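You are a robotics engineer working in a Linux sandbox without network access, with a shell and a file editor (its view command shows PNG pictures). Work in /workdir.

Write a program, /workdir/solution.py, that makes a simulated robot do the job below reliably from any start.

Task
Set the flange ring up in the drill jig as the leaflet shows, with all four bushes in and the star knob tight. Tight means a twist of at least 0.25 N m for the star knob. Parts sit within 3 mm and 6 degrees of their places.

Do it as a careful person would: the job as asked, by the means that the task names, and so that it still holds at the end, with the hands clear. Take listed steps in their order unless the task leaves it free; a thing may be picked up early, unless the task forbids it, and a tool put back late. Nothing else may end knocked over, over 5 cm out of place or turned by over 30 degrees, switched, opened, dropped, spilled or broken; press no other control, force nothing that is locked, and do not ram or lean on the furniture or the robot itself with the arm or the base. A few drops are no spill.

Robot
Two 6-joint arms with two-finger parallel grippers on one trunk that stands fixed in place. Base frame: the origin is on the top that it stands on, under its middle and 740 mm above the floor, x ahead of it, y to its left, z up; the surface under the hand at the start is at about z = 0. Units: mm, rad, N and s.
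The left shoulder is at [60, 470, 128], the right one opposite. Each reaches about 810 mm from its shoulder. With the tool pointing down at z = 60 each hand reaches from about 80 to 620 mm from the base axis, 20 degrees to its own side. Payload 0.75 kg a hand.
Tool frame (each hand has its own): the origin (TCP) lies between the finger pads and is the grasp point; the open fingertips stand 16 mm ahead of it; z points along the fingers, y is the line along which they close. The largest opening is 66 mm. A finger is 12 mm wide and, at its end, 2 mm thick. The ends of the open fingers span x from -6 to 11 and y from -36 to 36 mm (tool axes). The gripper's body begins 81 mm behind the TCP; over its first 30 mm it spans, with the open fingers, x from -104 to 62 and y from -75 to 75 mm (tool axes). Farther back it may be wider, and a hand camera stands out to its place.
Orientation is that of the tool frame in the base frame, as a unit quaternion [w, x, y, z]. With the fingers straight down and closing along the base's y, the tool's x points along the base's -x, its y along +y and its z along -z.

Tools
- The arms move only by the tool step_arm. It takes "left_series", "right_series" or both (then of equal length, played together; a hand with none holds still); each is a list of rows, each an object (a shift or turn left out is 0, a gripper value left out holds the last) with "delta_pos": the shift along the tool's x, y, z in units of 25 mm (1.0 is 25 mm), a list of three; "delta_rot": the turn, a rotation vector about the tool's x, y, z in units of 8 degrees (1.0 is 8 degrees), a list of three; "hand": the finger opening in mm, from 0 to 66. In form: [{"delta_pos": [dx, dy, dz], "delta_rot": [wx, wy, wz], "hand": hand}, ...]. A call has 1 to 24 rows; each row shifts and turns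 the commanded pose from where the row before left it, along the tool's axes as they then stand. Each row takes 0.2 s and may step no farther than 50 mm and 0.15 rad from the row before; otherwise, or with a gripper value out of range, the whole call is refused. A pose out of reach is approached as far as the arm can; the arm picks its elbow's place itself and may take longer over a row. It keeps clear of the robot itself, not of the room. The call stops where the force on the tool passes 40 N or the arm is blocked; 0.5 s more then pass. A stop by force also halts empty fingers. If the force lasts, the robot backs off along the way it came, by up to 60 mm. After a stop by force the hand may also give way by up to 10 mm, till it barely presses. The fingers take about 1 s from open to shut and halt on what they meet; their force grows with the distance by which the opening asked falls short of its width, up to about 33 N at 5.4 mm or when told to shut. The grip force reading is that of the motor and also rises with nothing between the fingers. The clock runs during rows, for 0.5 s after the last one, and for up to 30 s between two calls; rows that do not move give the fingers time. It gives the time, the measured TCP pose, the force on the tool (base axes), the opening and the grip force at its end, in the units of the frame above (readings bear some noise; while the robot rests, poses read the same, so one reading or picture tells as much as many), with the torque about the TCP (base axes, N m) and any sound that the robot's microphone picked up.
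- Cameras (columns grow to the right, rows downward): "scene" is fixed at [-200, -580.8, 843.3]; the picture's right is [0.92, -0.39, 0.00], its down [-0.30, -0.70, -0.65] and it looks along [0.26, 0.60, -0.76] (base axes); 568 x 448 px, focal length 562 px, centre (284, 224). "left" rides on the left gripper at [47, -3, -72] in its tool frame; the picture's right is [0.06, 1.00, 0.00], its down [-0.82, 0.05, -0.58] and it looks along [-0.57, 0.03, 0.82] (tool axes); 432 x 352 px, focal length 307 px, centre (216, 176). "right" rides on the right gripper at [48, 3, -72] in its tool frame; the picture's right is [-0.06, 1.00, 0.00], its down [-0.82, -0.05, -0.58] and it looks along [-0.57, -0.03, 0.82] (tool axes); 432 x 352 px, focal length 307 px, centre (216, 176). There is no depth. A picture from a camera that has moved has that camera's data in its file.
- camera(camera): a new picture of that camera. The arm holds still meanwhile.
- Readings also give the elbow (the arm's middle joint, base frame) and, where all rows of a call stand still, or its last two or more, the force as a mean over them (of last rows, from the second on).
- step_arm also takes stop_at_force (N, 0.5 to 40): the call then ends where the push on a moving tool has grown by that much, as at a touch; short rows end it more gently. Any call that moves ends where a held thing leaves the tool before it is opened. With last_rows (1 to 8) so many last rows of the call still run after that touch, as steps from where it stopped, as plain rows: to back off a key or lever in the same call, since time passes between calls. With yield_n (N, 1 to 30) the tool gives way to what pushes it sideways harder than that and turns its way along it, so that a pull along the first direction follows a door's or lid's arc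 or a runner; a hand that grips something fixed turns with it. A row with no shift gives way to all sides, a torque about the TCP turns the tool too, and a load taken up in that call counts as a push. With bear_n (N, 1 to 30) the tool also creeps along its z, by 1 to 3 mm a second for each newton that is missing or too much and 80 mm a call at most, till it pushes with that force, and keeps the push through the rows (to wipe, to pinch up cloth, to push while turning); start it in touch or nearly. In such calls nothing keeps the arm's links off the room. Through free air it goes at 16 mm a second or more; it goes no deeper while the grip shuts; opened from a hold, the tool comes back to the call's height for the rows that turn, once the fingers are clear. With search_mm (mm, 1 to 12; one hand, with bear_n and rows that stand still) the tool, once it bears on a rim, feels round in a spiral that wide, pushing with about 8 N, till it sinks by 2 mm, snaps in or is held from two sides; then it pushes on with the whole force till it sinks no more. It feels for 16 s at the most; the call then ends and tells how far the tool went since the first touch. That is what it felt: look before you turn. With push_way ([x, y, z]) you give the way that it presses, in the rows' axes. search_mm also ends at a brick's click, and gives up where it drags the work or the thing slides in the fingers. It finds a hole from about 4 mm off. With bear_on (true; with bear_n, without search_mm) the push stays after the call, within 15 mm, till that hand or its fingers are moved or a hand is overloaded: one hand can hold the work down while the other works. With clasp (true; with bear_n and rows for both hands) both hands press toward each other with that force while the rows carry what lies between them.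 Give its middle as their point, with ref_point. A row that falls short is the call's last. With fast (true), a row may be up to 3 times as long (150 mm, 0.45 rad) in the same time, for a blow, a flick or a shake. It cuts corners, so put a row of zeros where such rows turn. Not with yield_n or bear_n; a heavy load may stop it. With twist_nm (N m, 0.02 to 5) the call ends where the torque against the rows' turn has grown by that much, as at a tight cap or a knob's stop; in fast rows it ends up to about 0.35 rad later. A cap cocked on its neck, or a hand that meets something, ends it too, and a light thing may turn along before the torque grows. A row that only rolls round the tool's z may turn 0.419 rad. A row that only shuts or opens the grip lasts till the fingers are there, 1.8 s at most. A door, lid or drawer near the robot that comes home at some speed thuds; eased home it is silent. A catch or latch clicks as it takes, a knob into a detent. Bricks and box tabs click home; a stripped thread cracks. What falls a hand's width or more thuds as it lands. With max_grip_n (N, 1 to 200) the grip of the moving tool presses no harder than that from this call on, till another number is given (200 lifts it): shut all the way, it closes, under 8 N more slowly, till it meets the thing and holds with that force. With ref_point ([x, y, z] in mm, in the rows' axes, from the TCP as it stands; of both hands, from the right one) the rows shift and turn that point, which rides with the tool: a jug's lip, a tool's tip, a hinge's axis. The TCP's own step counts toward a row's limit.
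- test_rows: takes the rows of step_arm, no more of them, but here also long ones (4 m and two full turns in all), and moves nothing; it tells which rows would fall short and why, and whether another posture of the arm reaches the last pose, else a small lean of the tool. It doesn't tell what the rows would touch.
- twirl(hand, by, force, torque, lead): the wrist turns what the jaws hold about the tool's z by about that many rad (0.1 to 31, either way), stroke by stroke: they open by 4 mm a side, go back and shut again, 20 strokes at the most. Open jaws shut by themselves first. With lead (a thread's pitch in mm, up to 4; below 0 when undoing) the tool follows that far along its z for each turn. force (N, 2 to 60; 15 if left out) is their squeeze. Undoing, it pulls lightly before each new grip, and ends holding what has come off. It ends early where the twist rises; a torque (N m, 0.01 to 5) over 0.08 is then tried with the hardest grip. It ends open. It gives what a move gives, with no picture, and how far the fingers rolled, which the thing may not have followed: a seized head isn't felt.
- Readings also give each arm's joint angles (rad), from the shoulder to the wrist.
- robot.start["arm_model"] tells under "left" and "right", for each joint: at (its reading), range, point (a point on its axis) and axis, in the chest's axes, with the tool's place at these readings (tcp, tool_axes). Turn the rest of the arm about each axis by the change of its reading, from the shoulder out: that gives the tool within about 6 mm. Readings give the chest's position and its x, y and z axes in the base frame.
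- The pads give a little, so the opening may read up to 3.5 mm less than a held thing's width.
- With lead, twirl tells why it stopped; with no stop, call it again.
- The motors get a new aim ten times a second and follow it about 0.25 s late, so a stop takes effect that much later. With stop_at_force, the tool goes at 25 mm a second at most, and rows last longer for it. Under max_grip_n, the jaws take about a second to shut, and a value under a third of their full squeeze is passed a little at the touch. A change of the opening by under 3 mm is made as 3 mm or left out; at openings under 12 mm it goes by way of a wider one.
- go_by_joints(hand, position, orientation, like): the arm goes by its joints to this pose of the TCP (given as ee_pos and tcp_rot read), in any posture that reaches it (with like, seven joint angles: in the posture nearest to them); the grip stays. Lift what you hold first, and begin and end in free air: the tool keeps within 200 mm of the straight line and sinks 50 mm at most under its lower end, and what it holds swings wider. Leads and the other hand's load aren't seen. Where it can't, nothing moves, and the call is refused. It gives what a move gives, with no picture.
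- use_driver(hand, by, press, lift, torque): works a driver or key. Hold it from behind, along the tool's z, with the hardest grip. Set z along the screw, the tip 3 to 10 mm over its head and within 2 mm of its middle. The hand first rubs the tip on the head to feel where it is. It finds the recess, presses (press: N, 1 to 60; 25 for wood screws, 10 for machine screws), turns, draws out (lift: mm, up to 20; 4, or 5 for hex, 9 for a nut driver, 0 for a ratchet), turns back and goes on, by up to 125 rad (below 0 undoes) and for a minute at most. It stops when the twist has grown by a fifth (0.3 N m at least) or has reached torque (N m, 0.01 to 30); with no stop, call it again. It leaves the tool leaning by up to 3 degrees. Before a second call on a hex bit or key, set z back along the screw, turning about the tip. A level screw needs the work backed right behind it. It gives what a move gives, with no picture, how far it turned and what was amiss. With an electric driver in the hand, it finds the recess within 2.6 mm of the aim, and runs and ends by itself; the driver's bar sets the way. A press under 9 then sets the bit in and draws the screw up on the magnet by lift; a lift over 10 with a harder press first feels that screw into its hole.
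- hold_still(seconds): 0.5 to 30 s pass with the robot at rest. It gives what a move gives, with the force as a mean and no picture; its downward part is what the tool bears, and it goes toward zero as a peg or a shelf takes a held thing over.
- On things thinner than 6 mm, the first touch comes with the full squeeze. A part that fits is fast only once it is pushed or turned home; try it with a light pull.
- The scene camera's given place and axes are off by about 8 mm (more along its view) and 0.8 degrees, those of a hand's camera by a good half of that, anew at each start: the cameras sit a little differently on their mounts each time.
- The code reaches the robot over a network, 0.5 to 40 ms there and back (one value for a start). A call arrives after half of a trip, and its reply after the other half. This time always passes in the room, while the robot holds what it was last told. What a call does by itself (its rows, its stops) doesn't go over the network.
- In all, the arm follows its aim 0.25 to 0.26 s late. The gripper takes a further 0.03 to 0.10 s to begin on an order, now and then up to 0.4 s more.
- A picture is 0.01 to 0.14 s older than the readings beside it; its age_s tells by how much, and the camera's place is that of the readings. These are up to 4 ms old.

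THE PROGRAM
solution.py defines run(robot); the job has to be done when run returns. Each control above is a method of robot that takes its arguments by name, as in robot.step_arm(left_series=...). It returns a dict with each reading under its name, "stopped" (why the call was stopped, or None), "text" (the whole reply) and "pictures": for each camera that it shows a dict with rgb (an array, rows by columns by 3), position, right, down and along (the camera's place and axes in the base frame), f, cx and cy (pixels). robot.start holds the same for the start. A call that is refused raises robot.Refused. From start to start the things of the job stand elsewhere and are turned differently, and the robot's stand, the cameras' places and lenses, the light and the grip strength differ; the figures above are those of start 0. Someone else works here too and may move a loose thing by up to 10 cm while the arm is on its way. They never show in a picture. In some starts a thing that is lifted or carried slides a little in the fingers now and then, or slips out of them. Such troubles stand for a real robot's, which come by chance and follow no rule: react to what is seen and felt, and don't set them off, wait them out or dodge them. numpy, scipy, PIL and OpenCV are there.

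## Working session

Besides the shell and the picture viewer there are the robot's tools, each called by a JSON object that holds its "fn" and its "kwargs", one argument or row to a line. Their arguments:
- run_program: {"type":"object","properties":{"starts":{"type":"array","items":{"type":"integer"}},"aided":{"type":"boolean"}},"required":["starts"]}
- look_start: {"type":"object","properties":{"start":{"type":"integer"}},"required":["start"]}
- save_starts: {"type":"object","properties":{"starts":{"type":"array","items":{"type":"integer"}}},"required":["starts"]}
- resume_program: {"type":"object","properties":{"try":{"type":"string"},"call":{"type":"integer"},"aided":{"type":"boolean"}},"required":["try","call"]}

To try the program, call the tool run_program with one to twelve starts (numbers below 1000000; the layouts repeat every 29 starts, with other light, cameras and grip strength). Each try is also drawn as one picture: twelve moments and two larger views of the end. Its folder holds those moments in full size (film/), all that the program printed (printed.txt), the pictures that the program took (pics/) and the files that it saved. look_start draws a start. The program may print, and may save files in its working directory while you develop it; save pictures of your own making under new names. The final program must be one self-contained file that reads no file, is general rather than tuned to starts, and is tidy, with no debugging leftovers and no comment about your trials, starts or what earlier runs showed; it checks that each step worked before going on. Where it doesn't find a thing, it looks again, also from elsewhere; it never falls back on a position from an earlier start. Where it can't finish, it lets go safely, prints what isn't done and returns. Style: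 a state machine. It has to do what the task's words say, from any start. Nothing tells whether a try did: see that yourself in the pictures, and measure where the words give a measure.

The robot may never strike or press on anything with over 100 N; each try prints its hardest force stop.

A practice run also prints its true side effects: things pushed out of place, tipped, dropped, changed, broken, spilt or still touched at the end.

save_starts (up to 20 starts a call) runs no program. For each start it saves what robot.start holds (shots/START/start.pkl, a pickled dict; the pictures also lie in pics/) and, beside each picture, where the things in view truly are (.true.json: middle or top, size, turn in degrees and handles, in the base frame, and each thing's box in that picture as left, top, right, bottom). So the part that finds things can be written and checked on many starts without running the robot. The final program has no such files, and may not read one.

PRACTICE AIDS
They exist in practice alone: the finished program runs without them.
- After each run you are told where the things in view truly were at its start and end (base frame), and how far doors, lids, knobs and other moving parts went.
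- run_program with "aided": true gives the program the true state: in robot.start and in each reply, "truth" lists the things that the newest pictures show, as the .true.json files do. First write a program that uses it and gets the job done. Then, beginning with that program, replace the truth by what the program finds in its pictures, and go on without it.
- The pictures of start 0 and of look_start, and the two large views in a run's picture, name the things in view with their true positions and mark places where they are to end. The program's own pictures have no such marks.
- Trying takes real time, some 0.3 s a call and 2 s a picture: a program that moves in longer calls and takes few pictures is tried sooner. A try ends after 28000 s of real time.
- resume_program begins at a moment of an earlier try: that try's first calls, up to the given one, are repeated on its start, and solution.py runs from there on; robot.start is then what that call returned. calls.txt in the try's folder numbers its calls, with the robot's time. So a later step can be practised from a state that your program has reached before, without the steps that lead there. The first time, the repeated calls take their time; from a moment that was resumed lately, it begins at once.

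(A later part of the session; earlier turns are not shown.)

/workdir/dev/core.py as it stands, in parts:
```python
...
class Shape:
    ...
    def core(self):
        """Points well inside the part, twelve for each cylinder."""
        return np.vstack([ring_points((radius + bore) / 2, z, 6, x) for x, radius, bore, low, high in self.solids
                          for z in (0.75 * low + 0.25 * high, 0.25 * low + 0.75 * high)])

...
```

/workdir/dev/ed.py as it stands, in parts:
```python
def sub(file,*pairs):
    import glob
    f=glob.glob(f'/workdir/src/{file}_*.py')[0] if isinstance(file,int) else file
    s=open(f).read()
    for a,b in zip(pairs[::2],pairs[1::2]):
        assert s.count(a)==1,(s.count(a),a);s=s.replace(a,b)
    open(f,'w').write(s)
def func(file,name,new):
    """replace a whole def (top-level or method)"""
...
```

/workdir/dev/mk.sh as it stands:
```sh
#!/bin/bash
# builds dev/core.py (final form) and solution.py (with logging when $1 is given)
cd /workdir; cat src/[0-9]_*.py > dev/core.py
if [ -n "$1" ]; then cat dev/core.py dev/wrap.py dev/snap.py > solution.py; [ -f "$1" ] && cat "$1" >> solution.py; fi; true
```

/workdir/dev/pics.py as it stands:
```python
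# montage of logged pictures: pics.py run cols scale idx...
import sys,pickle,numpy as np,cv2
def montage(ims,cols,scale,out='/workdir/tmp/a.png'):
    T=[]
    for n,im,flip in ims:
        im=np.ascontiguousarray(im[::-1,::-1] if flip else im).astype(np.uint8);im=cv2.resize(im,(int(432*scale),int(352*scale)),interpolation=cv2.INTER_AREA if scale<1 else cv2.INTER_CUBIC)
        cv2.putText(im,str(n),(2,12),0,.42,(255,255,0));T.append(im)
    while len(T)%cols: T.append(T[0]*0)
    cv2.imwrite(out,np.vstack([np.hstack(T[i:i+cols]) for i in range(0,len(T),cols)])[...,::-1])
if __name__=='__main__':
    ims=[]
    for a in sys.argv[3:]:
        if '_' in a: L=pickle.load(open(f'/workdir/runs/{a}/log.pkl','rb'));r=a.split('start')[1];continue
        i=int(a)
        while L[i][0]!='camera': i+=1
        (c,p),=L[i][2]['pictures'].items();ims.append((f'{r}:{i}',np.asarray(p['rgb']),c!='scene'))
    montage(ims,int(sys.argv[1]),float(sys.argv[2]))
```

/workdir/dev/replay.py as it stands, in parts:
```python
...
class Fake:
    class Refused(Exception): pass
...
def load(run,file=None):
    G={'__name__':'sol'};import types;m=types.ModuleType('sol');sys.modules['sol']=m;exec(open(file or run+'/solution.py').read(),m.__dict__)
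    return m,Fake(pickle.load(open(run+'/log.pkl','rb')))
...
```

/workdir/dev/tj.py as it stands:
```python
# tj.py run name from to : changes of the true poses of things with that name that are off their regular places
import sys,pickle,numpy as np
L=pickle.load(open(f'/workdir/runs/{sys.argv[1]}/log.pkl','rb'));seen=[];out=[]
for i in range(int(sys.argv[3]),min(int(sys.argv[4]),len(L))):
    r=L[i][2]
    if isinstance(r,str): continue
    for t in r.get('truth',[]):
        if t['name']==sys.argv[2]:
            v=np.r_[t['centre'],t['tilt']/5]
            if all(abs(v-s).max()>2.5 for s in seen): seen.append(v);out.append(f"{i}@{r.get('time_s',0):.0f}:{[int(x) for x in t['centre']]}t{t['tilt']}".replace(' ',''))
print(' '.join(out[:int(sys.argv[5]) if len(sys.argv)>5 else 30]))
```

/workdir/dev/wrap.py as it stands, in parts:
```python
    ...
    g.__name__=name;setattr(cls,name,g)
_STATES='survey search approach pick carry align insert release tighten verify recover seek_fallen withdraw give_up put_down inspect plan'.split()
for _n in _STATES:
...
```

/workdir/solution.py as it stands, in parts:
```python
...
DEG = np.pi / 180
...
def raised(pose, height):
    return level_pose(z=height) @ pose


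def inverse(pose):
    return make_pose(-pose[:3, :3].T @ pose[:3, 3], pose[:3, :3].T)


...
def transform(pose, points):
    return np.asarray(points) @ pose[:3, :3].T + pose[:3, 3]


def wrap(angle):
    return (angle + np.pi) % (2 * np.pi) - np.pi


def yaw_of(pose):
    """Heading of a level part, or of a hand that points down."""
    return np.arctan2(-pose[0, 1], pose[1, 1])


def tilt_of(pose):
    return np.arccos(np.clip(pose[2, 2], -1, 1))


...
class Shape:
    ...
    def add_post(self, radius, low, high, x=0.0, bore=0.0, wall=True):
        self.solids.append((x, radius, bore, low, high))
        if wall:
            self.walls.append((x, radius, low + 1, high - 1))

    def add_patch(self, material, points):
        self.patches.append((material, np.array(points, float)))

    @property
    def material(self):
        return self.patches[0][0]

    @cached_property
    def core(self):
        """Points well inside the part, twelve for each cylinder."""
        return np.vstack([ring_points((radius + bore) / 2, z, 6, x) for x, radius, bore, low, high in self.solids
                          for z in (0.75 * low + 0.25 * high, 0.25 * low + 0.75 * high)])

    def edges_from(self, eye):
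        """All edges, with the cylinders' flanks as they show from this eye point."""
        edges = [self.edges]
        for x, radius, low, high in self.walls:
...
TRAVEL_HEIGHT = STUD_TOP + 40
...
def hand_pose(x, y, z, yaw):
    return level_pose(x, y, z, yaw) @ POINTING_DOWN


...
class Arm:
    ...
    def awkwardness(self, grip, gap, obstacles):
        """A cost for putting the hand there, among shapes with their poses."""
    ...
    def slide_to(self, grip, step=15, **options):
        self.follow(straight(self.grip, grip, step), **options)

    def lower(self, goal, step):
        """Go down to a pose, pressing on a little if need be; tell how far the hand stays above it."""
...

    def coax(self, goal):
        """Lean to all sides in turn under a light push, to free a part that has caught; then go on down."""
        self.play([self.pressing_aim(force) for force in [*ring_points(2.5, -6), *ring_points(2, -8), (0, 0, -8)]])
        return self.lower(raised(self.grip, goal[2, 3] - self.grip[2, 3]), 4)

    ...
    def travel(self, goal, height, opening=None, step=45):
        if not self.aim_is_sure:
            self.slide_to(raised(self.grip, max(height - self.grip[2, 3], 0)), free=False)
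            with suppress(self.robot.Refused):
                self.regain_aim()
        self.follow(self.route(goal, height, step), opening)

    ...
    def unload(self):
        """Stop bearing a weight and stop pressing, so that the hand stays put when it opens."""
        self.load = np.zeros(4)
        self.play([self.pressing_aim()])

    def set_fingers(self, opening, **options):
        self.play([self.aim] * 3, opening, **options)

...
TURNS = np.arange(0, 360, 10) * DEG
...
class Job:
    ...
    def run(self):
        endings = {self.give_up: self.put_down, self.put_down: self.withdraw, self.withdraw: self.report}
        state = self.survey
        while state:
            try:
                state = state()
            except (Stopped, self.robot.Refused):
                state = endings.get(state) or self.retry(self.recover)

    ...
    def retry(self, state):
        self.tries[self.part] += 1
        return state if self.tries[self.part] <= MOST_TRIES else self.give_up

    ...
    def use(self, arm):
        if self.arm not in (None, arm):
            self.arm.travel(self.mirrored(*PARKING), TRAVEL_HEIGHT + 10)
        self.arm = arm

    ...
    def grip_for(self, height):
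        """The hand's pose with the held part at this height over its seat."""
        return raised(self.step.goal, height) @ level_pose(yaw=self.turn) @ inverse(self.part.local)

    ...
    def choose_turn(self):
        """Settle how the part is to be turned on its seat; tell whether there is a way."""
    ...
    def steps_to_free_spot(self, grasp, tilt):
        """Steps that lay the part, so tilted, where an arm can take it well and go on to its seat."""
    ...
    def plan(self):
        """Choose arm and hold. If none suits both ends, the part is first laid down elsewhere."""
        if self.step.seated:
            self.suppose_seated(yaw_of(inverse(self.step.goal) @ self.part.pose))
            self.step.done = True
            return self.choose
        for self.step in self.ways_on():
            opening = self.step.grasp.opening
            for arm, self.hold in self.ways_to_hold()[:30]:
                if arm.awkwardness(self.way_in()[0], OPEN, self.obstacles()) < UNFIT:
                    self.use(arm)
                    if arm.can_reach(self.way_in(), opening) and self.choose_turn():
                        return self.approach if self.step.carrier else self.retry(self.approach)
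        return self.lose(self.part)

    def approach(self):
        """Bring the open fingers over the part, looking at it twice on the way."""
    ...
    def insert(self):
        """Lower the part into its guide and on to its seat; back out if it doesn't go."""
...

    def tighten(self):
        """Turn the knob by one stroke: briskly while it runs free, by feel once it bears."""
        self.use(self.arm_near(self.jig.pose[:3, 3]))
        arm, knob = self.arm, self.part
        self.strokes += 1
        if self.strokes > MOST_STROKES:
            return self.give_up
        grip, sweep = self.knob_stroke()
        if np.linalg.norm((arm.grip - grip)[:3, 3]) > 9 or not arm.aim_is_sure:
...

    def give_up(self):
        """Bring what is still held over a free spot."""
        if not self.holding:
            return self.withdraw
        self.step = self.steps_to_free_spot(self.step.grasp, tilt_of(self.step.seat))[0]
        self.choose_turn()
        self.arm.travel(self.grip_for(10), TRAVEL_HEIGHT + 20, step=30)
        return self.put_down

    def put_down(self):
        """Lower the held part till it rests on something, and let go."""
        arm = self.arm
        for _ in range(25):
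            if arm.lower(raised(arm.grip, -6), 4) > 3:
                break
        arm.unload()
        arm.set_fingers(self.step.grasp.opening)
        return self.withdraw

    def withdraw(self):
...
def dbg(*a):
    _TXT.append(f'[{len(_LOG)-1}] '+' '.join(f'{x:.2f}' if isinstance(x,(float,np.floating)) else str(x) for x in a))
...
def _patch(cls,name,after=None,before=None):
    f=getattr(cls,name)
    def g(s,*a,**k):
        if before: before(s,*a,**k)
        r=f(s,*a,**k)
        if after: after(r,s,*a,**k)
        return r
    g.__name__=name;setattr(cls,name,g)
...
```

```bash
cd /workdir && export OMP_NUM_THREADS=1; sed -i '/shape.add_outline(knob_outline(), 12.3, sure=False)/d' src/1_geometry.py; cat dev/ed.py; cat dev/seg.sh; cat dev/ev.sh; dev/ev.sh "029_start3061" | head -40; grep -n "flange ring" runs/029_start3061/dbg.txt | grep "==" | head -20
```

```text
def sub(file,*pairs):
    import glob
    f=glob.glob(f'/workdir/src/{file}_*.py')[0] if isinstance(file,int) else file
    s=open(f).read()
    for a,b in zip(pairs[::2],pairs[1::2]):
        assert s.count(a)==1,(s.count(a),a);s=s.replace(a,b)
    open(f,'w').write(s)
def func(file,name,new):
    """replace a whole def (top-level or method)"""
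    import glob,re
    f=glob.glob(f'/workdir/src/{file}_*.py')[0];L=open(f).read().split('\n')
    i,=[n for n,l in enumerate(L) if re.match(rf'\s*def {name}\(',l)];ind=len(L[i])-len(L[i].lstrip());j=i+1
    while j<len(L) and (not L[j].strip() or len(L[j])-len(L[j].lstrip())>ind): j+=1
    while not L[j-1].strip(): j-=1
    L[i:j+(not new)]=new.strip('\n').split('\n') if new else [];open(f,'w').write('\n'.join(L))
#!/bin/bash
# dev/seg.sh run from to [exclude regex]
awk -v a=$2 -v b=$3 '{n=substr($1,2)+0} n>=a&&n<=b' /workdir/runs/$1/dbg.txt | grep -vE "${4:-XXXX}" | sed -E 's/  +/ /g; s/\[ /[/g; s/ \]/]/g; s/\. / /g; s/\.\]/]/g; s/,//g' | cut -c1-${5:-150}
cd /workdir; python3 dev/sum.py runs/$1 | sed -E 's/stopped in row [0-9]+ \((left|right) hand\): the held thing left the tool; the commanded pose is now t?h?e? ?/SLIP/g; s/[0-9]+ R [A-Za-z0-9]+ (recover|approach|search); //g; s/(left|right) lean (-?[0-9]+) roll -?[0-9]+ -?[0-9]+ tilt [0-9]+/\2/g' | cut -c${2:-1-700}
## 3061 63 DROP B1 [129 76 59]; 90 cFalse; 106 cTrue B1 [130 77 16] 0; 126 coax 4.50; 128 coaxed 1.06; 151 DROP B2 [116 126 133]; 182 cTrue B2 [121 123 21] 69; 225 DROP B3 [106 170 52]; 255 cTrue B3 [107 172 16] 0; 365 cTrue ring [153 -49 32] 9; 383 cTrue ring [153 -49 31] 9; 401 cTrue ring [153 -49 31] 9; 419 cTrue ring [153 -49 32] 8; 437 cTrue ring [153 -49 32] 8; 455 cTrue ring [153 -50 31] 9; 473 cTrue ring [153 -49 32] 9; 491 cTrue ring [153 -49 32] 8; 509 cTrue ring [153 -49 32] 8; 527 cTrue ring [153 -49 32] 8; 545 cTrue ring [153 -49 32] 8; 563 cTrue ring [153 -49 31] 9; 581 cTrue ring [153 -50 31] 9; 599 cTrue ring [153 -49 31] 9; 617 cTrue ring [153 -49 32] 8; 635 cTrue ring [153 
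468:[314] == plan | flange ring left t 598.90 tries 0
470:[316] == approach | flange ring left t 598.90 tries 0
477:[321] == pick | flange ring left t 608.90 tries 0
482:[325] == carry | flange ring left t 615.10 tries 0
487:[329] == align | flange ring left t 622.60 tries 0
513:[336] == insert | flange ring left t 629.90 tries 0
516:[338] == release | flange ring left t 633.10 tries 0
519:[341] == verify | flange ring left t 637.20 tries 0
535:[348] == search | flange ring left t 646.20 tries 1
572:[365] == plan | flange ring left t 680.80 tries 1
574:[365] == search | flange ring left t 680.80 tries 2
611:[383] == plan | flange ring left t 746.20 tries 2
613:[383] == search | flange ring left t 746.20 tries 3
650:[401] == plan | flange ring left t 812.00 tries 3
652:[401] == search | flange ring left t 812.00 tries 4
689:[419] == plan | flange ring left t 877.20 tries 4
691:[419] == search | flange ring left t 877.20 tries 5
728:[437] == plan | flange ring left t 942.50 tries 5
730:[437] == search | flange ring left t 942.50 tries 6
767:[455] == plan | flange ring left t 1007.90 tries 6
```

```bash
cd /workdir && tail -40 runs/029_start3016/dbg.txt | cut -c1-200
```

```text
[452]     M bush plate True s 0.98 q 0.83 sh 0.85 c 0.27 [-1.  -3.5 -0.6] [-0.4 -0.2  0.1]
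[452]     M bush plate True s 0.99 q 0.66 sh 0.79 c 1.00 [1.7 0.3 1.4] [ 0.7  0.5 -0.1]
[453]   mv [168.  43. 107.] miss [ 3.5 -1.2 -0. ] [ 1.2 -1.7 -0.2] F [1.0, 0.7, -0.9] gap 35.40
[454]     m bush plate True s 0.99 q 0.85 sh 0.81 c 0.13 [-0.2 -0.1 -0. ] [-0.  -0.   0.1]
[454]     M bush plate True s 0.95 q 0.58 sh 0.85 c 1.00 [ 2.  -3.3  1.9] [ 1.   0.8 -4.3]
[454]     M bush plate True s 0.98 q 0.84 sh 0.78 c 0.20 [ 3.4 -2.1 -0. ] [-0. -0. -0.]
[455]   mv [168.  43.  99.] miss [0.4 0.4 0.9] [ 0.8 -1.5  0.1] F [0.3, -2.7, -1.9] gap 35.40
[456]     m bush plate True s 1.00 q 0.87 sh 0.81 c 0.04 [ 0.   0.1 -0. ] [ 0. -0. -0.]
[456]     M bush plate True s 1.00 q 0.87 sh 0.78 c 0.08 [0.5 1.6 0. ] [-0. -0. -0.]
[456]     M bush plate True s 0.99 q 0.86 sh 0.80 c 0.14 [-0.  -1.1 -0. ] [ 0.  0. -0.]
[457]   mv [168.  43.  98.] miss [-0.   1.8  3.3] [ 1.4 -1.  -0. ] F [-0.4, -3.4, -2.5] gap 35.40
[458]   mv [168.  43.  95.] miss [1.3 1.3 1.8] [ 1.3  0.4 -0.5] F [-0.6, -2.8, -1.9] gap 35.40
[458] == insert | bush plate right t 755.70 tries 15
[459]   mv [168.  43.  88.] miss [-0.4  1.1  0.8] [ 0.8 -0.6  0.1] F [0.5, 1.2, -0.8] gap 35.40
[460]   mv [168.  43.  80.] miss [0.2 2.1 7.7] [ 1.6 -1.6  0.2] F [-0.7, -1.0, 4.0] gap 35.40
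[461]   mv [168.  43.  77.] miss [-0.   2.1 10.9] [ 1.7 -2.3  0.5] F [-0.3, 2.0, 8.6] gap 35.40
[461] NOTE coax 7.90
[463]   mv [166.  44.  80.] miss [ 1.8  1.3 10.2] [ 2.1 -0.9 -0.3] F [-0.9, -1.0, 7.7] gap 35.40
[463] NOTE coaxed 10.22
[464]   mv [168.  45. 117.] miss [ 0.5 -1.  -4.3] [ 0.2  0.4 -0.3] F [-0.6, -0.2, -7.3] gap 35.40
[464] RETRY bush plate carry
[464] == carry | bush plate right t 767.20 tries 16
[465]     m bush plate False s 0.73 q 0.49 sh 0.68 c 0.02 [ 0.1 -0.2  0.4] [-0.8 -0.1 -1.9]
[465]     M bush plate True s 0.98 q 0.87 sh 0.84 c 0.07 [ 0.1 -2.3  2.4] [ 1.1  1.  -0.3]
[465]     M bush plate True s 1.00 q 0.88 sh 0.79 c 0.26 [1.  1.1 2.4] [ 1.1  1.  -0. ]
[468]    TEXT step_arm None right hand out of reach, approached as far as the arm can: row 13 (row 13: the arm can't take that pose from this posture; short by 9.0 mm and 0.07 rad)
[468] RETRY bush plate recover
[468] == give_up | bush plate right t 776.40 tries 17
[470]   mv [170.  45. 173.] miss [-0.2 -0.1  0.3] [-0.1 -0.3  0.1] F [0.6, 3.7, -3.9] gap 35.40
[474]    TEXT step_arm None right hand out of reach, approached as far as the arm can: row 4 (row 4: joint 6 at its end (1 is at the shoulder); short by 7.0 mm and 0.052 rad)
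[474] == put_down | bush plate right t 790.80 tries 17
[475]   mv [ 263. -203.   68.] miss [-1.9 -1.2 -5.2] [-1.4 -0.2  0.3] F [0.6, 0.8, -0.1] gap 35.40
[476]   mv [ 261. -204.   57.] miss [-2.2 -0.3 -5.2] [-1.2 -0.5  0.4] F [-0.3, -0.2, 0.0] gap 35.40
[477]   mv [ 259. -204.   46.] miss [-3.3 -0.2 -5.1] [-1.4 -0.4  0.4] F [-0.2, -1.0, -1.8] gap 35.40
[478]   mv [ 256. -204.   34.] miss [-2.7 -1.6 -5.4] [-1.4 -0.3 -0. ] F [0.3, -2.2, -0.2] gap 35.40
[479]   mv [ 253. -206.   23.] miss [-0.6  0.1  1.2] [ 0.3 -0.3 -0.5] F [-1.5, -4.4, 8.3] gap 35.40
[480]    TEXT step_arm stopped in row 4 (right hand): the force on the tool passed its limit at 46 N (the readings are from after the stop); the commanded pose is now the measured one stops so far: 1,
[480] == withdraw | bush plate right t 799.00 tries 17
[481]   mv [ 251. -205.  144.] miss [ 2.8 -2.1 -6.8] [ 0.3  2.2 -0.6] F [-0.5, 1.2, -6.9] gap 35.40
[483]    TEXT step_arm stopped in row 24 (right hand): the held thing left the tool; the commanded pose is now the measured one heard: thud stops so far: 1, the hardest at 46 N stopped in row 24 (righ
```

```bash
cd /workdir && cat dev/snap.py; ls dev; ls runs/029_start3061 | head -20; sed -n 335,350p runs/029_start3061/calls.txt; dev/seg.sh 029_start3061 329 348 "m rest|m centring|m jig"
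```

```text
# records the pictures of each search and confirm, with the truth
_SN=[];_on=[None]
def _sn_look(view,s):
    if _on[0]:
        _SN.append(dict(kind=_on[0],i=len(_LOG)-1,name=s.lost.name if s.lost else s.part.name,camera=view.camera,usable=view.usable,tint=view.rig.bench_tint,group=_on[1:],
            bodies={b.name:b.pose for b in s.belief.bodies if b.known}))
        _pickle.dump([dict(d,usable=np.packbits(d['usable'])) for d in _SN],open('snap.pkl','wb'))
_patch(Job,'look',after=_sn_look)
def _sn_wrap(name):
    f=getattr(Job,name)
    def g(s,*a):
        old=list(_on);_on[:]=[name,len(_LOG),*a[1:]]
        try: return f(s,*a)
        finally: _on[:]=old
    g.__name__=name;setattr(Job,name,g)
_sn_wrap('search');_sn_wrap('confirm')
c1.py
core.py
ed.py
ev.sh
g1.py
g2.py
g3.py
g4.py
g5.py
g6.py
geo.py
h1.py
j1.py
j2.py
j3.py
j4.py
k1.py
k2.py
k3.py
k4.py
k5.py
mk.sh
mk3.sh
mock.py
mont.py
p_drop.py
p_geo.py
p_knob.py
p_lean.py
p_stats.py
pics.py
probe_base.py
r1.py
r2.py
r3.py
replay.py
replay2.py
resnap.py
s1.py
s1all.sh
s2.py
s3.sh
seg.sh
snap.py
sum.py
sum.sh
t1.py
t2.py
t3.py
t4.py
t5.py
t6.py
tj.py
tr.py
u.py
u0.py
u1.py
u2.py
u3.py
u4.py
u5.py
u6.py
v1.py
v2.py
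v3.py
w1.py
w2.py
w3.py
wrap.py
x1.py
x2.py
x3.py
x4.py
x5.py
x6.py
x7.py
x8.py
calls.txt
dbg.txt
film
film.png
log.pkl
pics
printed.txt
snap.pkl
solution.py
335 628.8 s step_arm
336 629.9 s step_arm
337 631.8 s step_arm
338 633.1 s step_arm
339 634.0 s step_arm
340 635.2 s step_arm
341 637.2 s step_arm
342 637.2 s camera
343 637.5 s test_rows
344 640.6 s step_arm
345 640.6 s camera
346 640.8 s test_rows
347 646.2 s step_arm
348 646.2 s camera
349 646.4 s test_rows
350 651.5 s step_arm
[329] mv [191 -36 117] miss [1 -0.8 4.3] [-0.8 0.5 0.2] F [1.3 -6.9 -5.2] gap 21.80
[329] == align | flange ring left t 622.60 tries 0
[330] M jig base True s 1.00 q 0.77 sh 0.15 c 0.74 [-0.4 -0.4 -0.1] [-0.1 -0 0]
[330] m flange ring True s 0.94 q 0.69 sh 0.20 c 0.70 [0 0.1 -0.1] [0.1 -0 0]
[330] M flange ring True s 0.94 q 0.69 sh 0.20 c 0.70 [0 0.1 -0.2] [0.2 -0.1 0]
[330] M flange ring True s 0.94 q 0.69 sh 0.20 c 0.70 [0 0.1 -0.2] [0.2 -0.1 0]
[331] mv [191 -36 59] miss [-0.9 -0 -3.9] [-0 0.2 -0] F [-0.4 4.1 -6.5] gap 21.80
[332] M jig base False s 1.00 q 0.68 sh 0.11 c 0.62 [0.1 -0.4 -0] [-0 0 -0.2]
[332] m flange ring True s 0.97 q 0.70 sh 0.20 c 0.70 [-0.1 0 0] [0 0.4 -0]
[332] M flange ring True s 1.00 q 0.70 sh 0.20 c 0.70 [-0.3 0 0.4] [-0.2 0.9 -0]
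[332] M flange ring True s 1.00 q 0.69 sh 0.20 c 0.70 [-0.3 0 0.3] [-0.1 0.8 -0]
[333] mv [191 -37 51] miss [-0.5 -1 1.2] [0.1 0.2 -0] F [0.5 0.1 -4.8] gap 21.80
[334] M jig base False s 1.00 q 0.67 sh 0.12 c 0.63 [0.3 -0 0.1] [0 -0 -0.2]
[334] m flange ring True s 1.00 q 0.74 sh 0.20 c 0.70 [0 0 -0] [0.1 0 -0]
[334] M flange ring True s 1.00 q 0.74 sh 0.20 c 0.70 [0 0 -0] [0.1 0 -0]
[334] M flange ring True s 1.00 q 0.73 sh 0.20 c 0.70 [-0 0 0] [0.1 0.1 -0]
[335] mv [191 -37 52] miss [-0.7 0.7 -0.9] [0.2 0 -0.2] F [-0.5 1.8 -5.7] gap 21.80
[336] mv [191 -37 51] miss [-0.2 -0 -0.5] [0.1 0 0] F [-0.6 2.1 -5.8] gap 21.80
[336] == insert | flange ring left t 629.90 tries 0
[337] mv [191 -37 40] miss [0.4 -0.9 2.2] [-0.2 0 0.1] F [-0.2 0.2 -0.6] gap 21.80
[338] mv [191 -37 37] miss [0.4 -0.9 5] [-0.3 0 -0.1] F [0.3 1.4 12.7] gap 21.80
[338] == release | flange ring left t 633.10 tries 0
[340] fingers 28 27.80 0.10
[341] mv [194 -37 87] miss [-0.3 -0.1 -0] [0.1 0 -0] F [-0.1 1.6 -1.0] gap 27.80
[341] == verify | flange ring left t 637.20 tries 0
[342] M jig base True s 0.98 q 0.59 sh 0.23 c 0.64 [-0.2 -0 -0.3] [-0.1 -0 -0.5]
[342] m flange ring True s 0.70 q 0.36 sh 0.38 c 0.73 [0.7 0.8 -0.2] [0.1 0.1 -0]
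[344] mv [145 -2 134] miss [0.8 0 -2.6] [-0.1 0 -0.4] F [-0.1 -5.2 1.7] gap 65.80
[345] M jig base True s 0.99 q 0.68 sh 0.52 c 0.70 [-0.3 -0.3 -0.1] [0 0 -0]
[345] m flange ring True s 0.61 q 0.34 sh 0.97 c 1.00 [0.2 0.8 0.4] [-0.4 0 -0]
[347] mv [194 -25 134] miss [3.9 1.1 -1.7] [0.4 -0.4 -0] F [-1.4 3.9 -0.8] gap 65.80
[348] M jig base True s 0.97 q 0.75 sh 0.40 c 0.82 [0.3 -0.1 -0.1] [-0 -0.1 -0.1]
[348] m flange ring True s 0.59 q 0.34 sh 0.97 c 1.00 [0.5 -2.1 0] [0.9 0.7 -0]
[348] RETRY flange ring search
[348] == search | flange ring left t 646.20 tries 1
```

```bash
cd /workdir && cat dev/replay.py dev/replay2.py; cat dev/mk3.sh; head -30 dev/p_knob.py
```

```text
# replays a logged run offline: python3 replay.py runs/NNN_startS [solution file]
import sys,pickle,os
class End(BaseException): pass
class Fake:
    class Refused(Exception): pass
    def __init__(s,L): s.L=L;s.i=0;s.start=L[0][2]
    def __getattr__(s,n):
        def g(**k):
            s.i+=1
            if s.i>=len(s.L) or s.L[s.i][0]!=n: raise End(f'diverged at {s.i}')
            if isinstance(s.L[s.i][2],str): raise s.Refused(s.L[s.i][2])
            return s.L[s.i][2]
        return g
def load(run,file=None):
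    G={'__name__':'sol'};import types;m=types.ModuleType('sol');sys.modules['sol']=m;exec(open(file or run+'/solution.py').read(),m.__dict__)
    return m,Fake(pickle.load(open(run+'/log.pkl','rb')))
if __name__=='__main__':
    m,r=load(*sys.argv[1:]);os.chdir('/workdir/tmp');m.run(r)
# tolerant replay, only to exercise code paths: python3 dev/replay2.py runs/NNN_startS [max calls]
import sys,os;sys.path.insert(0,'/workdir/dev')
import replay
class F(replay.Fake):
    def __getattr__(s,n):
        def g(**k):
            if n=='test_rows': return {'text':'ok'}
            j=s.i+1
            ok=lambda e:(e[0]=='camera')==(n=='camera') and e[0]!='test_rows' and not isinstance(e[2],str) and (n!='camera' or k['camera'] in e[2]['pictures'])
            while j<len(s.L) and not ok(s.L[j]): j+=1
            if j>=min(len(s.L),int(sys.argv[2])): raise replay.End('end')
            if n=='camera' or not any(e[0]=='camera' for e in s.L[s.i+1:j]): s.i=j
            else: j=max(i for i in range(s.i+1) if ok(s.L[i]))
            return s.L[j][2]
        return g
m,r=replay.load(sys.argv[1],'/workdir/solution.py');r=F(r.L);os.chdir('/workdir/tmp');m.run(r)
#!/bin/bash
cd /workdir; export OMP_NUM_THREADS=1; for a in "$@"; do python3 dev/mock.py $a 2>&1 | tr '\n' ' '; echo;  grep -E "confirm|plan |skipp|Error" tmp/dbg.txt | grep -v "==" | grep -v "lean 0 .*tilt 0" | grep -v confirm | sed -E 's/  +/ /g; s/NOTE //; s/plan //; s/approach //' | cut -c1-75 | paste - - | head -14; done
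def probe(robot):
    S=robot.start;side='left' if abs(S['left_finger_gap']-46)<4 else 'right'
    def go(rows,**k): return robot.step_arm(**{side+'_series':rows},**k)
    def tr():
        T=robot.camera(camera=side)['truth'];return [(*map(round,t['centre']),round(t['yaw'])) for t in T if t['name'] in('star knob','jig base')]
    def show(n,r,t=True): dbg(n,'roll',r[side+'_joint angles'][-1],'tz',r[side+'_torque'][2],'F',r[side+'_wrist_force'],'gap',r[side+'_finger_gap'],'z',r[side+'_ee_pos'][2],tr() if t else '')
    def roll(a,step,**k):
        n=int(abs(a)/step)+1;return go([{'delta_rot':[0,0,a/n/8/DEG]}]*n,**k)
    show('start',S)
    r=go([{'hand':58}]*3);show('open',r)
    for k in range(16):
        r=roll(-2.3+r[side+'_joint angles'][-1],.4)
        r=go([{'hand':0}]);show('grip',r,False)
        r=roll(3.0,.2,twist_nm=.15);show('turned',r,False)
        if r['stopped']: break
        r=go([{'hand':58}])
    r=go([{'hand':58}]);show('open',r)
    r=roll(-1.5+r[side+'_joint angles'][-1],.4)
    r=go([{'hand':0}],max_grip_n=200);show('grip',r)
    for k in range(16):
        r=roll(.12,.14);show('inc',r)
        if r[side+'_torque'][2]>1.3: break
    r=go([{'hand':58}]);show('open',r)
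```

```bash
cd /workdir && export OMP_NUM_THREADS=1; cat > tmp/e.py <<'EOF'
import sys;sys.path.insert(0,'/workdir/dev')
from ed import *
sub(4,'''    def coax(self, goal):''','''    def touch_down(self):
        """Go straight down till the hand, or what it holds, bears on something."""
        start = self.grip
        for depth in range(6, 200, 6):
            if self.lower(raised(start, -depth), 4) > 3:
                return

    def coax(self, goal):''')
sub(5,'''    @property
    def seated(self):
        miss = inverse(self.goal) @ self.part.pose
        return (np.hypot(*miss[:2, 3]) < 3 and miss[2, 3] < 1.5 and tilt_of(miss) * self.part.shape.radius < 2.5
                and (not self.keyed or abs(yaw_of(miss)) < 5 * DEG))
''','''    def is_within(self, across, above, askew):
        """Whether the part is so near its seat; `askew` is by how much its rim may rise."""
        miss = inverse(self.goal) @ self.part.pose
        return (np.hypot(*miss[:2, 3]) < across and miss[2, 3] < above and tilt_of(miss) * self.part.shape.radius < askew
                and (not self.keyed or abs(yaw_of(miss)) < 5 * DEG))
''','''        if self.step.seated:
''','''        if self.step.is_within(3, 1.5, 2.5):
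''','''                        return self.approach if self.step.carrier else self.retry(self.approach)
''','''                        return self.approach if self.step.carrier else self.retry(self.approach)
            if self.step.carrier and self.step.is_within(10, self.step.entry + 5, 15):
                return self.retry(self.press)
''','''    def tighten(self):''','''    def press(self):
        """Push down the high side of a part that has jammed on its guide and can't be taken up again."""
        part, obstacles = self.part, self.obstacles()
        x, y, z = max(transform(part.pose, part.shape.patches[0][1]), key=lambda point: point[2])
        arm, over = min(itertools.product(self.arms, [hand_pose(x, y, z + 8, yaw) for yaw in TURNS]),
                        key=lambda way: way[0].awkwardness(way[1], 0, obstacles))
        self.use(arm)
        arm.travel(raised(over, TRAVEL_HEIGHT - z), TRAVEL_HEIGHT, 0)
        arm.slide_to(over)
        arm.touch_down()
        arm.slide_to(raised(over, 45), 12)
        return self.verify

    def tighten(self):''',
'''        endings = {self.give_up: self.put_down, self.put_down: self.withdraw, self.withdraw: self.report}
''','''        endings = dict(itertools.pairwise([self.give_up, self.put_down, self.let_go, self.withdraw, self.report]))
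''')
func(5,'give_up','''
    def give_up(self):
        """Bring what is still held over a free spot."""
        if not self.holding:
            return self.withdraw
        for self.step in self.steps_to_free_spot(self.step.grasp, tilt_of(self.step.seat)):
            if self.choose_turn():
                self.arm.travel(self.grip_for(10), TRAVEL_HEIGHT + 20, step=30)
                break
        return self.put_down
''')
func(5,'put_down','''
    def put_down(self):
        self.arm.touch_down()
        self.arm.unload()
        return self.let_go

    def let_go(self):
        self.arm.set_fingers(self.step.grasp.opening)
        return self.withdraw
''')
sub('/workdir/dev/wrap.py',"put_down inspect","put_down let_go press inspect")
EOF
python3 tmp/e.py; python3 --version; dev/mk.sh dev/p_drop.py; START=3061 timeout 550 python3 dev/replay.py runs/029_start3061 /workdir/solution.py | tail -3; tail -12 tmp/dbg.txt | cut -c1-160
```

```text
Python 3.13.15
End: diverged at 79

calls 79 pics 20 real 14
  File "<string>", line 2006, in g
  File "<string>", line 1969, in g
  File "<string>", line 1528, in confirm
  File "<string>", line 1503, in views_of
  File "<string>", line 1969, in g
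  File "<string>", line 1210, in can_reach
  File "<string>", line 1948, in g
  File "/workdir/dev/replay.py", line 10, in g
    if s.i>=len(s.L) or s.L[s.i][0]!=n: raise End(f'diverged at {s.i}')
                                        ^^^^^^^^^^^^^^^^^^^^^^^^^^^^^^^
End: diverged at 79
```

```bash
cd /workdir && export OMP_NUM_THREADS=1; cat > dev/hyb.py <<'EOF'
# python3 dev/hyb.py runs/NNN_startS call Class.method ... : solution.py = that run's program with these methods from src, replayed up to the call
import sys,re,textwrap,ast
run,call=sys.argv[1],int(sys.argv[2]);core=open('/workdir/dev/core.py').read();tree=ast.parse(core)
out=open(f'/workdir/{run}/solution.py').read()+'\n'
for name in sys.argv[3:]:
    c,m=name.split('.');node=[f for k in tree.body if getattr(k,'name','')==c for f in k.body if getattr(f,'name','')==m][0]
    out+=ast.unparse(node)+f'\n{c}.{m}={m}\n'
    if c=='Job': out+=f"_patch(Job,'{m}',before=lambda s,*a,**k:dbg('== {m}'))\n"
out+=f'''
class _Hyb:
    def __init__(s,r): s.L=_pickle.load(open('/workdir/{run}/log.pkl','rb'));s.i=0;s.r=r;s.start=s.L[0][2];s.Refused=r.Refused
    def __getattr__(s,n):
        def g(**k):
            s.i+=1
            if s.i>{call}+int(_os.environ.get('MORE',60)): raise KeyboardInterrupt('enough')
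            if s.i>{call}: return getattr(s.r,n)(**k)
            assert s.L[s.i][0]==n,s.i
            if isinstance(s.L[s.i][2],str): raise s.Refused(s.L[s.i][2])
            return s.L[s.i][2]
        return g
_run2=run
def run(robot): _run2(_Hyb(robot))
'''
open('/workdir/solution.py','w').write(out)
EOF
python3 dev/hyb.py runs/029_start3061 365 Arm.touch_down Step.is_within Job.plan Job.press; START=3061 timeout 550 python3 dev/replay.py runs/029_start3061 /workdir/solution.py | tail -3; grep -v "^ " tmp/dbg.txt | tail -8 | cut -c1-160
```

```text
End: diverged at 2

calls 367 pics 90 real 67
[365]     m centring boss True s 0.78 q 0.46 sh 0.78 c 0.83 [ 0.  -0.1  0. ] [-0. -0. -0.]
[365] NOTE confirm True flange ring [153. -49.  31.] 9 [153. -49.  32.] 9
[365] == plan
[365] RETRY flange ring press
[365] == press
[366] Traceback (most recent call last):
End: diverged at 2
```

{"fn": "resume_program", "kwargs": {
  "try": "029_start3061",
  "call": 365,
  "aided": true
}}

```text
start 3061: the program ran to its end; ended at 828 s after 60 calls; force stops 0; side effects: jig ring is still touched; picture: runs/030_start3061/film.png
truly, at the start (base frame, mm): jig base middle [155.0, -53.0, 47.0], turned -90.0 degrees; rest button middle [107.0, 173.0, 17.0], turned -76.0 degrees; rest button middle [119.0, 126.0, 17.0], turned -76.0 degrees; rest button middle [131.0, 80.0, 17.0], turned -76.0 degrees; centring boss middle [273.0, 35.0, 25.0], turned -127.0 degrees; flange ring middle [275.0, 251.0, 8.0], turned -55.0 degrees; bush plate middle [246.0, -266.0, 14.0], turned -100.0 degrees; drill bush middle [-5.0, -175.0, 18.0], turned -91.0 degrees; drill bush middle [-6.0, -223.0, 18.0], turned -91.0 degrees; drill bush middle [-7.0, -271.0, 18.0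], turned -91.0 degrees; drill bush middle [-7.0, -319.0, 18.0], turned -91.0 degrees; thrust collar middle [84.0, -220.0, 6.0], turned -50.0 degrees; star knob middle [116.0, -303.0, 14.0], turned -62.0 degrees; leaflet middle [445.0, -173.0, 133.0], turned -92.0 degrees; bush stand middle [-6.0, -247.0, 8.0], turned -91.0 degrees
truly, at the end (base frame, mm): jig base middle [156.0, -58.0, 47.0], turned -92.0 degrees; centring boss middle [156.0, -45.0, 41.0], turned -143.0 degrees; flange ring middle [157.0, -45.0, 40.0], turned -76.0 degrees; bush plate middle [246.0, -266.0, 14.0], turned -100.0 degrees; drill bush middle [-5.0, -175.0, 18.0], turned -91.0 degrees; drill bush middle [-6.0, -223.0, 18.0], turned -91.0 degrees; drill bush middle [-7.0, -271.0, 18.0], turned -91.0 degrees; drill bush middle [-7.0, -319.0, 18.0], turned -91.0 degrees; thrust collar middle [84.0, -220.0, 6.0], turned -50.0 degrees; star knob middle [116.0, -303.0, 14.0], turned -62.0 degrees; button stand middle [119.0, 130.0, 8.0], turned -76.0 degrees; bush stand middle [-6.0, -247.0, 8.0], turned -91.0 degrees; leaflet middle [445.0, -173.0, 133.0], turned -92.0 degrees
',60)): raise KeyboardInterrupt('enough')
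                                                ^^^^^^^^^^^^^^^^^^^^^^^^^^^^^^^^^
KeyboardInterrupt: enough

calls 426 pics 104 real 174
```

```bash
cd /workdir && dev/seg.sh 030_start3061 365 426 "m rest|m centring|[mM] jig|File|\^\^|return|try" | head -80
```

```text
[365] NOTE confirm True flange ring [153 -49 31] 9 [153 -49 32] 9
[365] == plan
[365] RETRY flange ring press
[365] == press
[367] mv [270 400 200] miss [-0.4 0.2 -2] [0.2 0.1 -0.1] F [2.7 -1.1 0.4] gap 65.80
[369] mv [134 -17 142] miss [-3.4 1.3 -1.9] [-0.3 0.2 -0.2] F [0.0 -4.0 -1.9] gap 0.00
[370] mv [134 -17 62] miss [1.7 0.4 0.2] [0.1 -0.1 0.2] F [0.0 1.4 2.1] gap 0.00
[371] mv [136 -17 56] miss [0.2 1 0.5] [0.2 -0 0] F [-0.5 1.0 1.4] gap 0.00
[372] mv [136 -17 50] miss [0.8 2 5.2] [0.3 -0.2 0] F [0.2 -0.2 14.4] gap 0.00
[373] mv [134 -17 107] miss [-1.2 -0.4 0.7] [0.1 -0.2 -0] F [-0.1 0.5 -2.0] gap 0.00
[373] == verify | flange ring right t 730.90 tries 2
[374] m flange ring False s 0.53 q 0.36 sh 0.54 c 0.63 [1 0.4 -0] [0.1 0.1 0]
[376] mv [145 -96 134] miss [-0.5 1.3 0.4] [0.2 0.1 -0.2] F [0.5 4.6 0.7] gap 66.00
[377] m flange ring False s 0.53 q 0.34 sh 0.97 c 1.00 [1.5 -0.5 0.2] [0.3 0.4 -0]
[379] mv [106 -57 134] miss [-0.7 0 -1.1] [-0.2 -0.2 0.2] F [-0.2 -3.2 0.6] gap 66.00
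[380] m flange ring False s 0.49 q 0.25 sh 0.97 c 0.98 [0.6 0.3 0.4] [0.2 0.2 -0]
[380] RETRY flange ring search
[380] == search | flange ring right t 739.60 tries 3
[382] mv [165 -109 170] miss [0.7 -1.6 0.5] [0 0.3 -0.1] F [1.8 1.7 0.2] gap 66.00
[385] mv [144 -98 143] miss [0.1 0.1 -2.2] [-0.1 -0.1 0.1] F [-0.7 0.8 1.5] gap 66.00
[389] mv [104 -57 143] miss [-1.1 -0.5 0.4] [-0.1 -0.2 0.2] F [-0.5 -4.5 -0.9] gap 66.00
[393] mv [196 -73 143] miss [-0.4 -0.6 0.6] [0.1 0.2 -0.5] F [-1.6 -2.7 -0.3] gap 66.00
[394] NOTE confirm True flange ring [153 -48 32] 8 [153 -49 32] 8
[394] == plan
[394] RETRY flange ring press
[394] == press
[396] mv [133 -17 142] miss [0.9 -0.2 -0.3] [-0.2 -0.4 -0.1] F [-0.5 -3.2 -0.8] gap 0.00
[397] mv [133 -17 61] miss [-0.3 0.5 0.6] [0.4 0.2 0.1] F [-0.2 0.7 1.2] gap 0.00
[398] mv [133 -17 56] miss [-0 0.5 0.2] [0 0 0] F [-0.3 1.9 1.7] gap 0.00
[399] mv [133 -17 50] miss [0.6 1.4 5.4] [0.3 0.1 -0.1] F [-0.6 -1.5 16.3] gap 0.00
[400] mv [133 -17 106] miss [0.3 -1.2 0] [0.1 -0.3 0] F [0.8 0.0 -1.9] gap 0.00
[400] == verify | flange ring right t 780.80 tries 4
[401] m flange ring False s 0.54 q 0.39 sh 0.53 c 0.64 [1 0.7 0.2] [0.1 0.1 0]
[403] mv [145 -96 134] miss [0.9 0.6 1.5] [0.3 0.2 -0.1] F [0.9 4.2 0.1] gap 66.00
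[404] m flange ring False s 0.54 q 0.33 sh 0.97 c 1.00 [1.4 -0 0.2] [0.2 0.4 -0]
[406] mv [106 -57 134] miss [0 0.3 -1.3] [-0.4 -0.2 0.4] F [-0.2 -4.3 -1.3] gap 66.00
[407] m flange ring False s 0.49 q 0.25 sh 0.97 c 0.97 [-0.7 -0.6 0.3] [0.4 -0.4 0]
[407] RETRY flange ring search
[407] == search | flange ring right t 789.50 tries 5
[409] mv [165 -109 170] miss [0.1 0.1 0.9] [0 0.3 -0.3] F [0.6 3.0 0.4] gap 66.00
[412] mv [144 -97 143] miss [-0.1 0.5 -0.7] [-0.2 -0.2 0.1] F [-0.1 0.5 0.7] gap 66.00
[416] mv [104 -57 143] miss [-0.4 1.8 0.5] [-0.2 -0.1 -0.1] F [0.6 -2.8 -1.2] gap 66.00
[420] mv [196 -73 143] miss [1.3 -1 0.9] [0.2 0.2 -0.2] F [-1.1 -4.1 -1.3] gap 66.00
[421] NOTE confirm True flange ring [153 -48 32] 8 [153 -48 31] 8
[421] == plan
[421] RETRY flange ring press
[421] == press
[423] mv [135 -15 142] miss [0.5 0.3 0.3] [-0.2 -0.3 0.1] F [0.5 -2.0 -0.5] gap 0.00
[424] mv [135 -15 61] miss [1.8 0.8 0.9] [0.3 0.1 -0.1] F [0.6 1.5 1.8] gap 0.00
[425] mv [136 -14 56] miss [0.2 -0.3 0.2] [0 0 -0.1] F [0.8 0.5 1.3] gap 0.00
[425] Traceback (most recent call last):
```

```bash
cd /workdir && python3 dev/tj.py 029_start3061 "rest button" 100 345 | cut -c1-170 | tail -30; python3 dev/tj.py 029_start3061 "flange ring" 325 350 | cut -c1-170; python3 dev/pics.py 3 1 030_start3061 313 332 342 377 380 394
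```

```text
100@241:[107,173,17]t0 100@241:[119,126,17]t0 100@241:[131,80,17]t0 116@271:[131,79,58]t0 119@277:[201,-41,130]t0 120@279:[199,-40,46]t1 122@280:[197,-40,39]t1 124@282:[1
325@615:[273,248,47]t3 328@621:[160,-43,127]t2 329@623:[157,-47,123]t2 331@626:[155,-46,56]t1 333@628:[155,-46,53]t2 337@632:[156,-46,44]t3 340@635:[157,-46,40]t8
```

View /workdir/tmp/a.png

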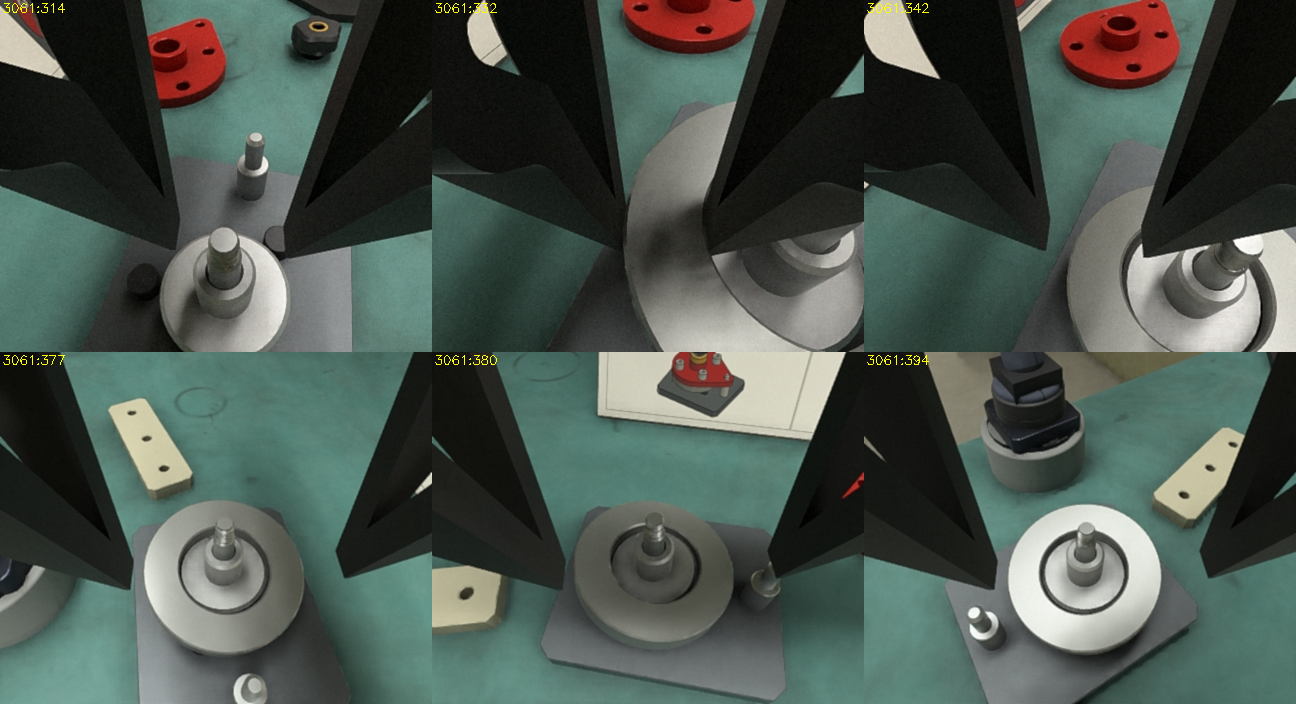

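```bash
cd /workdir && python3 - <<'EOF'
import pickle
L=pickle.load(open('runs/030_start3061/log.pkl','rb'))
last=None
for i,e in enumerate(L):
    if e[0]=='camera' and i>125:
        b=[tuple(round(x,1) for x in t['centre']) for t in e[2]['truth'] if t['name']=='rest button' and t['centre'][1]<30]
        if b and b!=last: print(i,b);last=b
print([t for t in L[394][2]['truth'] if t['name'] in('flange ring','centring boss')])
EOF
dev/seg.sh 029_start3061 196 212 "[mM] jig| M " | cut -c1-130;  dev/seg.sh 029_start3061 268 284 "[mM] jig| M "| cut -c1-130
```

```text
133 [(198.0, -46.0, 17.0)]
198 [(138.0, -6.0, 54.0), (198.0, -46.0, 17.0)]
200 [(135.0, -7.0, 48.0), (198.0, -46.0, 17.0)]
202 [(137.0, -7.0, 40.0), (198.0, -46.0, 17.0)]
209 [(136.0, -8.0, 27.0), (198.0, -46.0, 17.0)]
270 [(137.0, -82.0, 46.0), (136.0, -8.0, 27.0), (198.0, -46.0, 17.0)]
272 [(133.0, -81.0, 38.0), (136.0, -8.0, 27.0), (198.0, -46.0, 17.0)]
274 [(136.0, -81.0, 29.0), (136.0, -8.0, 27.0), (198.0, -46.0, 17.0)]
282 [(134.0, -80.0, 17.0), (136.0, -8.0, 27.0), (198.0, -46.0, 17.0)]
401 [(134.0, -80.0, 17.0), (136.0, -7.0, 27.0), (198.0, -46.0, 17.0)]
[{'name': 'centring boss', 'centre': [156.0, -45.0, 41.0], 'size': [57.0, 57.0, 50.0], 'yaw': -143.0, 'tilt': 0, 'foot_top_z': [16.0, 66.0]}, {'name': 'flange ring', 'centre': [157.0, -46.0, 40.0], 'size': [102.0, 102.0, 16.0], 'yaw': -75.0, 'tilt': 8, 'foot_top_z': [23.0, 57.0]}]
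[197] mv [134 -12 50] miss [0.6 1.3 -2.1] [0.5 0.2 0.5] F [-0.4 -0.5 1.1] gap 14.40
[197] == align | rest button 2 left t 419.30 tries 2
[198] m rest button 1 True s 0.96 q 0.60 sh 0.54 c 0.80 [-0 0 -0] [0.1 0.1 0]
[198] m rest button 2 True s 0.91 q 0.55 sh 0.56 c 0.83 [-0.1 -0 -0] [-0 -0.1 0]
[199] mv [134 -12 42] miss [-2.1 -0.2 -0.8] [0.2 -0 -0.2] F [-0.6 3.3 0.8] gap 14.40
[200] m rest button 1 True s 0.95 q 0.53 sh 0.44 c 0.70 [0 0 -0] [0.1 0 0]
[200] m rest button 2 True s 0.91 q 0.66 sh 0.56 c 0.88 [0 0 0] [0.1 -0.2 0]
[201] mv [134 -12 34] miss [0.8 0.5 -0.6] [-0 0.2 0.2] F [1.2 -0.8 1.3] gap 14.40
[202] m rest button 2 True s 0.86 q 0.64 sh 0.56 c 0.91 [0 0 -0] [0.1 -0 0]
[203] mv [134 -12 34] miss [0.2 0.5 -0.7] [0.2 -0 0] F [0.0 0.9 0.8] gap 14.40
[203] == insert | rest button 2 left t 423.20 tries 2
[204] mv [134 -12 23] miss [-0.7 0.8 -1.1] [0.3 -0 -0.1] F [-0.2 -0.6 1.1] gap 14.40
[205] mv [134 -12 19] miss [-0.8 -0.2 1.6] [-0.2 -0.1 -0.1] F [-0.1 4.6 2.5] gap 14.40
[205] == release | rest button 2 left t 426.30 tries 2
[207] fingers 24 24.40 0.00
[208] mv [133 -13 66] miss [-1.2 0.7 -0.9] [0 0.2 -0] F [0.1 -0.1 -2.3] gap 24.40
[208] == verify | rest button 2 left t 430.20 tries 2
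[209] m rest button 1 True s 0.98 q 0.71 sh 1.00 c 1.00 [-0 -0.1 0] [0.1 0 0]
[209] m rest button 2 True s 0.79 q 0.55 sh 1.00 c 1.00 [1.1 -0.4 0.4] [-0 0.3 0]
[211] mv [125 41 134] miss [-0.3 -0.2 1] [-0.2 -0.4 -0.1] F [1.5 -4.3 1.0] gap 66.00
[212] m rest button 1 True s 1.00 q 0.70 sh 1.00 c 1.00 [-0 -0 -0] [-0 0 0]
[212] m rest button 2 True s 1.00 q 0.77 sh 1.00 c 1.00 [0.6 -0.5 0.2] [0 0.1 0]
[212] == plan | rest button 3 left t 434.80 tries 0
[269] mv [131 -85 49] miss [3 -0.4 0.1] [-0.1 -0.1 0.4] F [1.2 -2.4 0.6] gap 14.60
[269] == align | rest button 3 left t 541.10 tries 2
[270] m rest button 3 True s 0.90 q 0.62 sh 0.54 c 1.00 [-0.1 -0 -0.1] [0 0 -0]
[271] mv [130 -85 41] miss [-1.2 0.2 -0.2] [-0.1 0.1 -0] F [0.9 -7.6 0.6] gap 14.60
[272] m rest button 3 True s 0.81 q 0.65 sh 0.54 c 1.00 [0 -0 0] [0 -0 -0]
[273] mv [131 -85 33] miss [2.7 -0.9 -1] [-0.1 -0.2 0.1] F [-0.2 -1.4 0.6] gap 14.60
[274] m rest button 3 True s 1.00 q 0.72 sh 0.54 c 1.00 [0 -0 0.1] [-0 -0 0]
[275] mv [131 -85 32] miss [0.1 1.4 -1.8] [0.4 0 -0] F [0.1 2.1 0.0] gap 14.60
[276] mv [131 -85 31] miss [-0.8 0.5 -0.7] [0.3 0.2 0.2] F [0.0 1.9 0.8] gap 14.60
[276] == insert | rest button 3 left t 546.20 tries 2
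[277] mv [131 -85 22] miss [0.1 -0 0.6] [0 0.1 0.1] F [-1.2 1.2 2.4] gap 14.60
[278] mv [131 -85 18] miss [-0.2 -0.2 1.6] [-0.1 -0.1 -0.1] F [-1.7 -0.4 12.5] gap 14.60
[278] == release | rest button 3 left t 548.90 tries 2
[280] fingers 24 24.60 0.00
[281] mv [130 -85 66] miss [-1.2 -0.7 0.8] [-0.1 -0.1 -0.3] F [-0.3 1.3 -1.9] gap 24.60
[281] == verify | rest button 3 left t 552.80 tries 2
[282] m rest button 2 True s 0.85 q 0.60 sh 0.54 c 0.85 [-0.1 0 0.1] [-0 0.1 -0]
[282] m rest button 3 True s 0.87 q 0.61 sh 1.00 c 1.00 [-0.3 -0.3 0.4] [-0 -0 -0]
[282] == plan | centring boss left t 552.80 tries 0
[284] plan left approach lean 0 roll -2 -3 tilt 0 
[284] == approach | centring boss left t 552.80 tries 0
```

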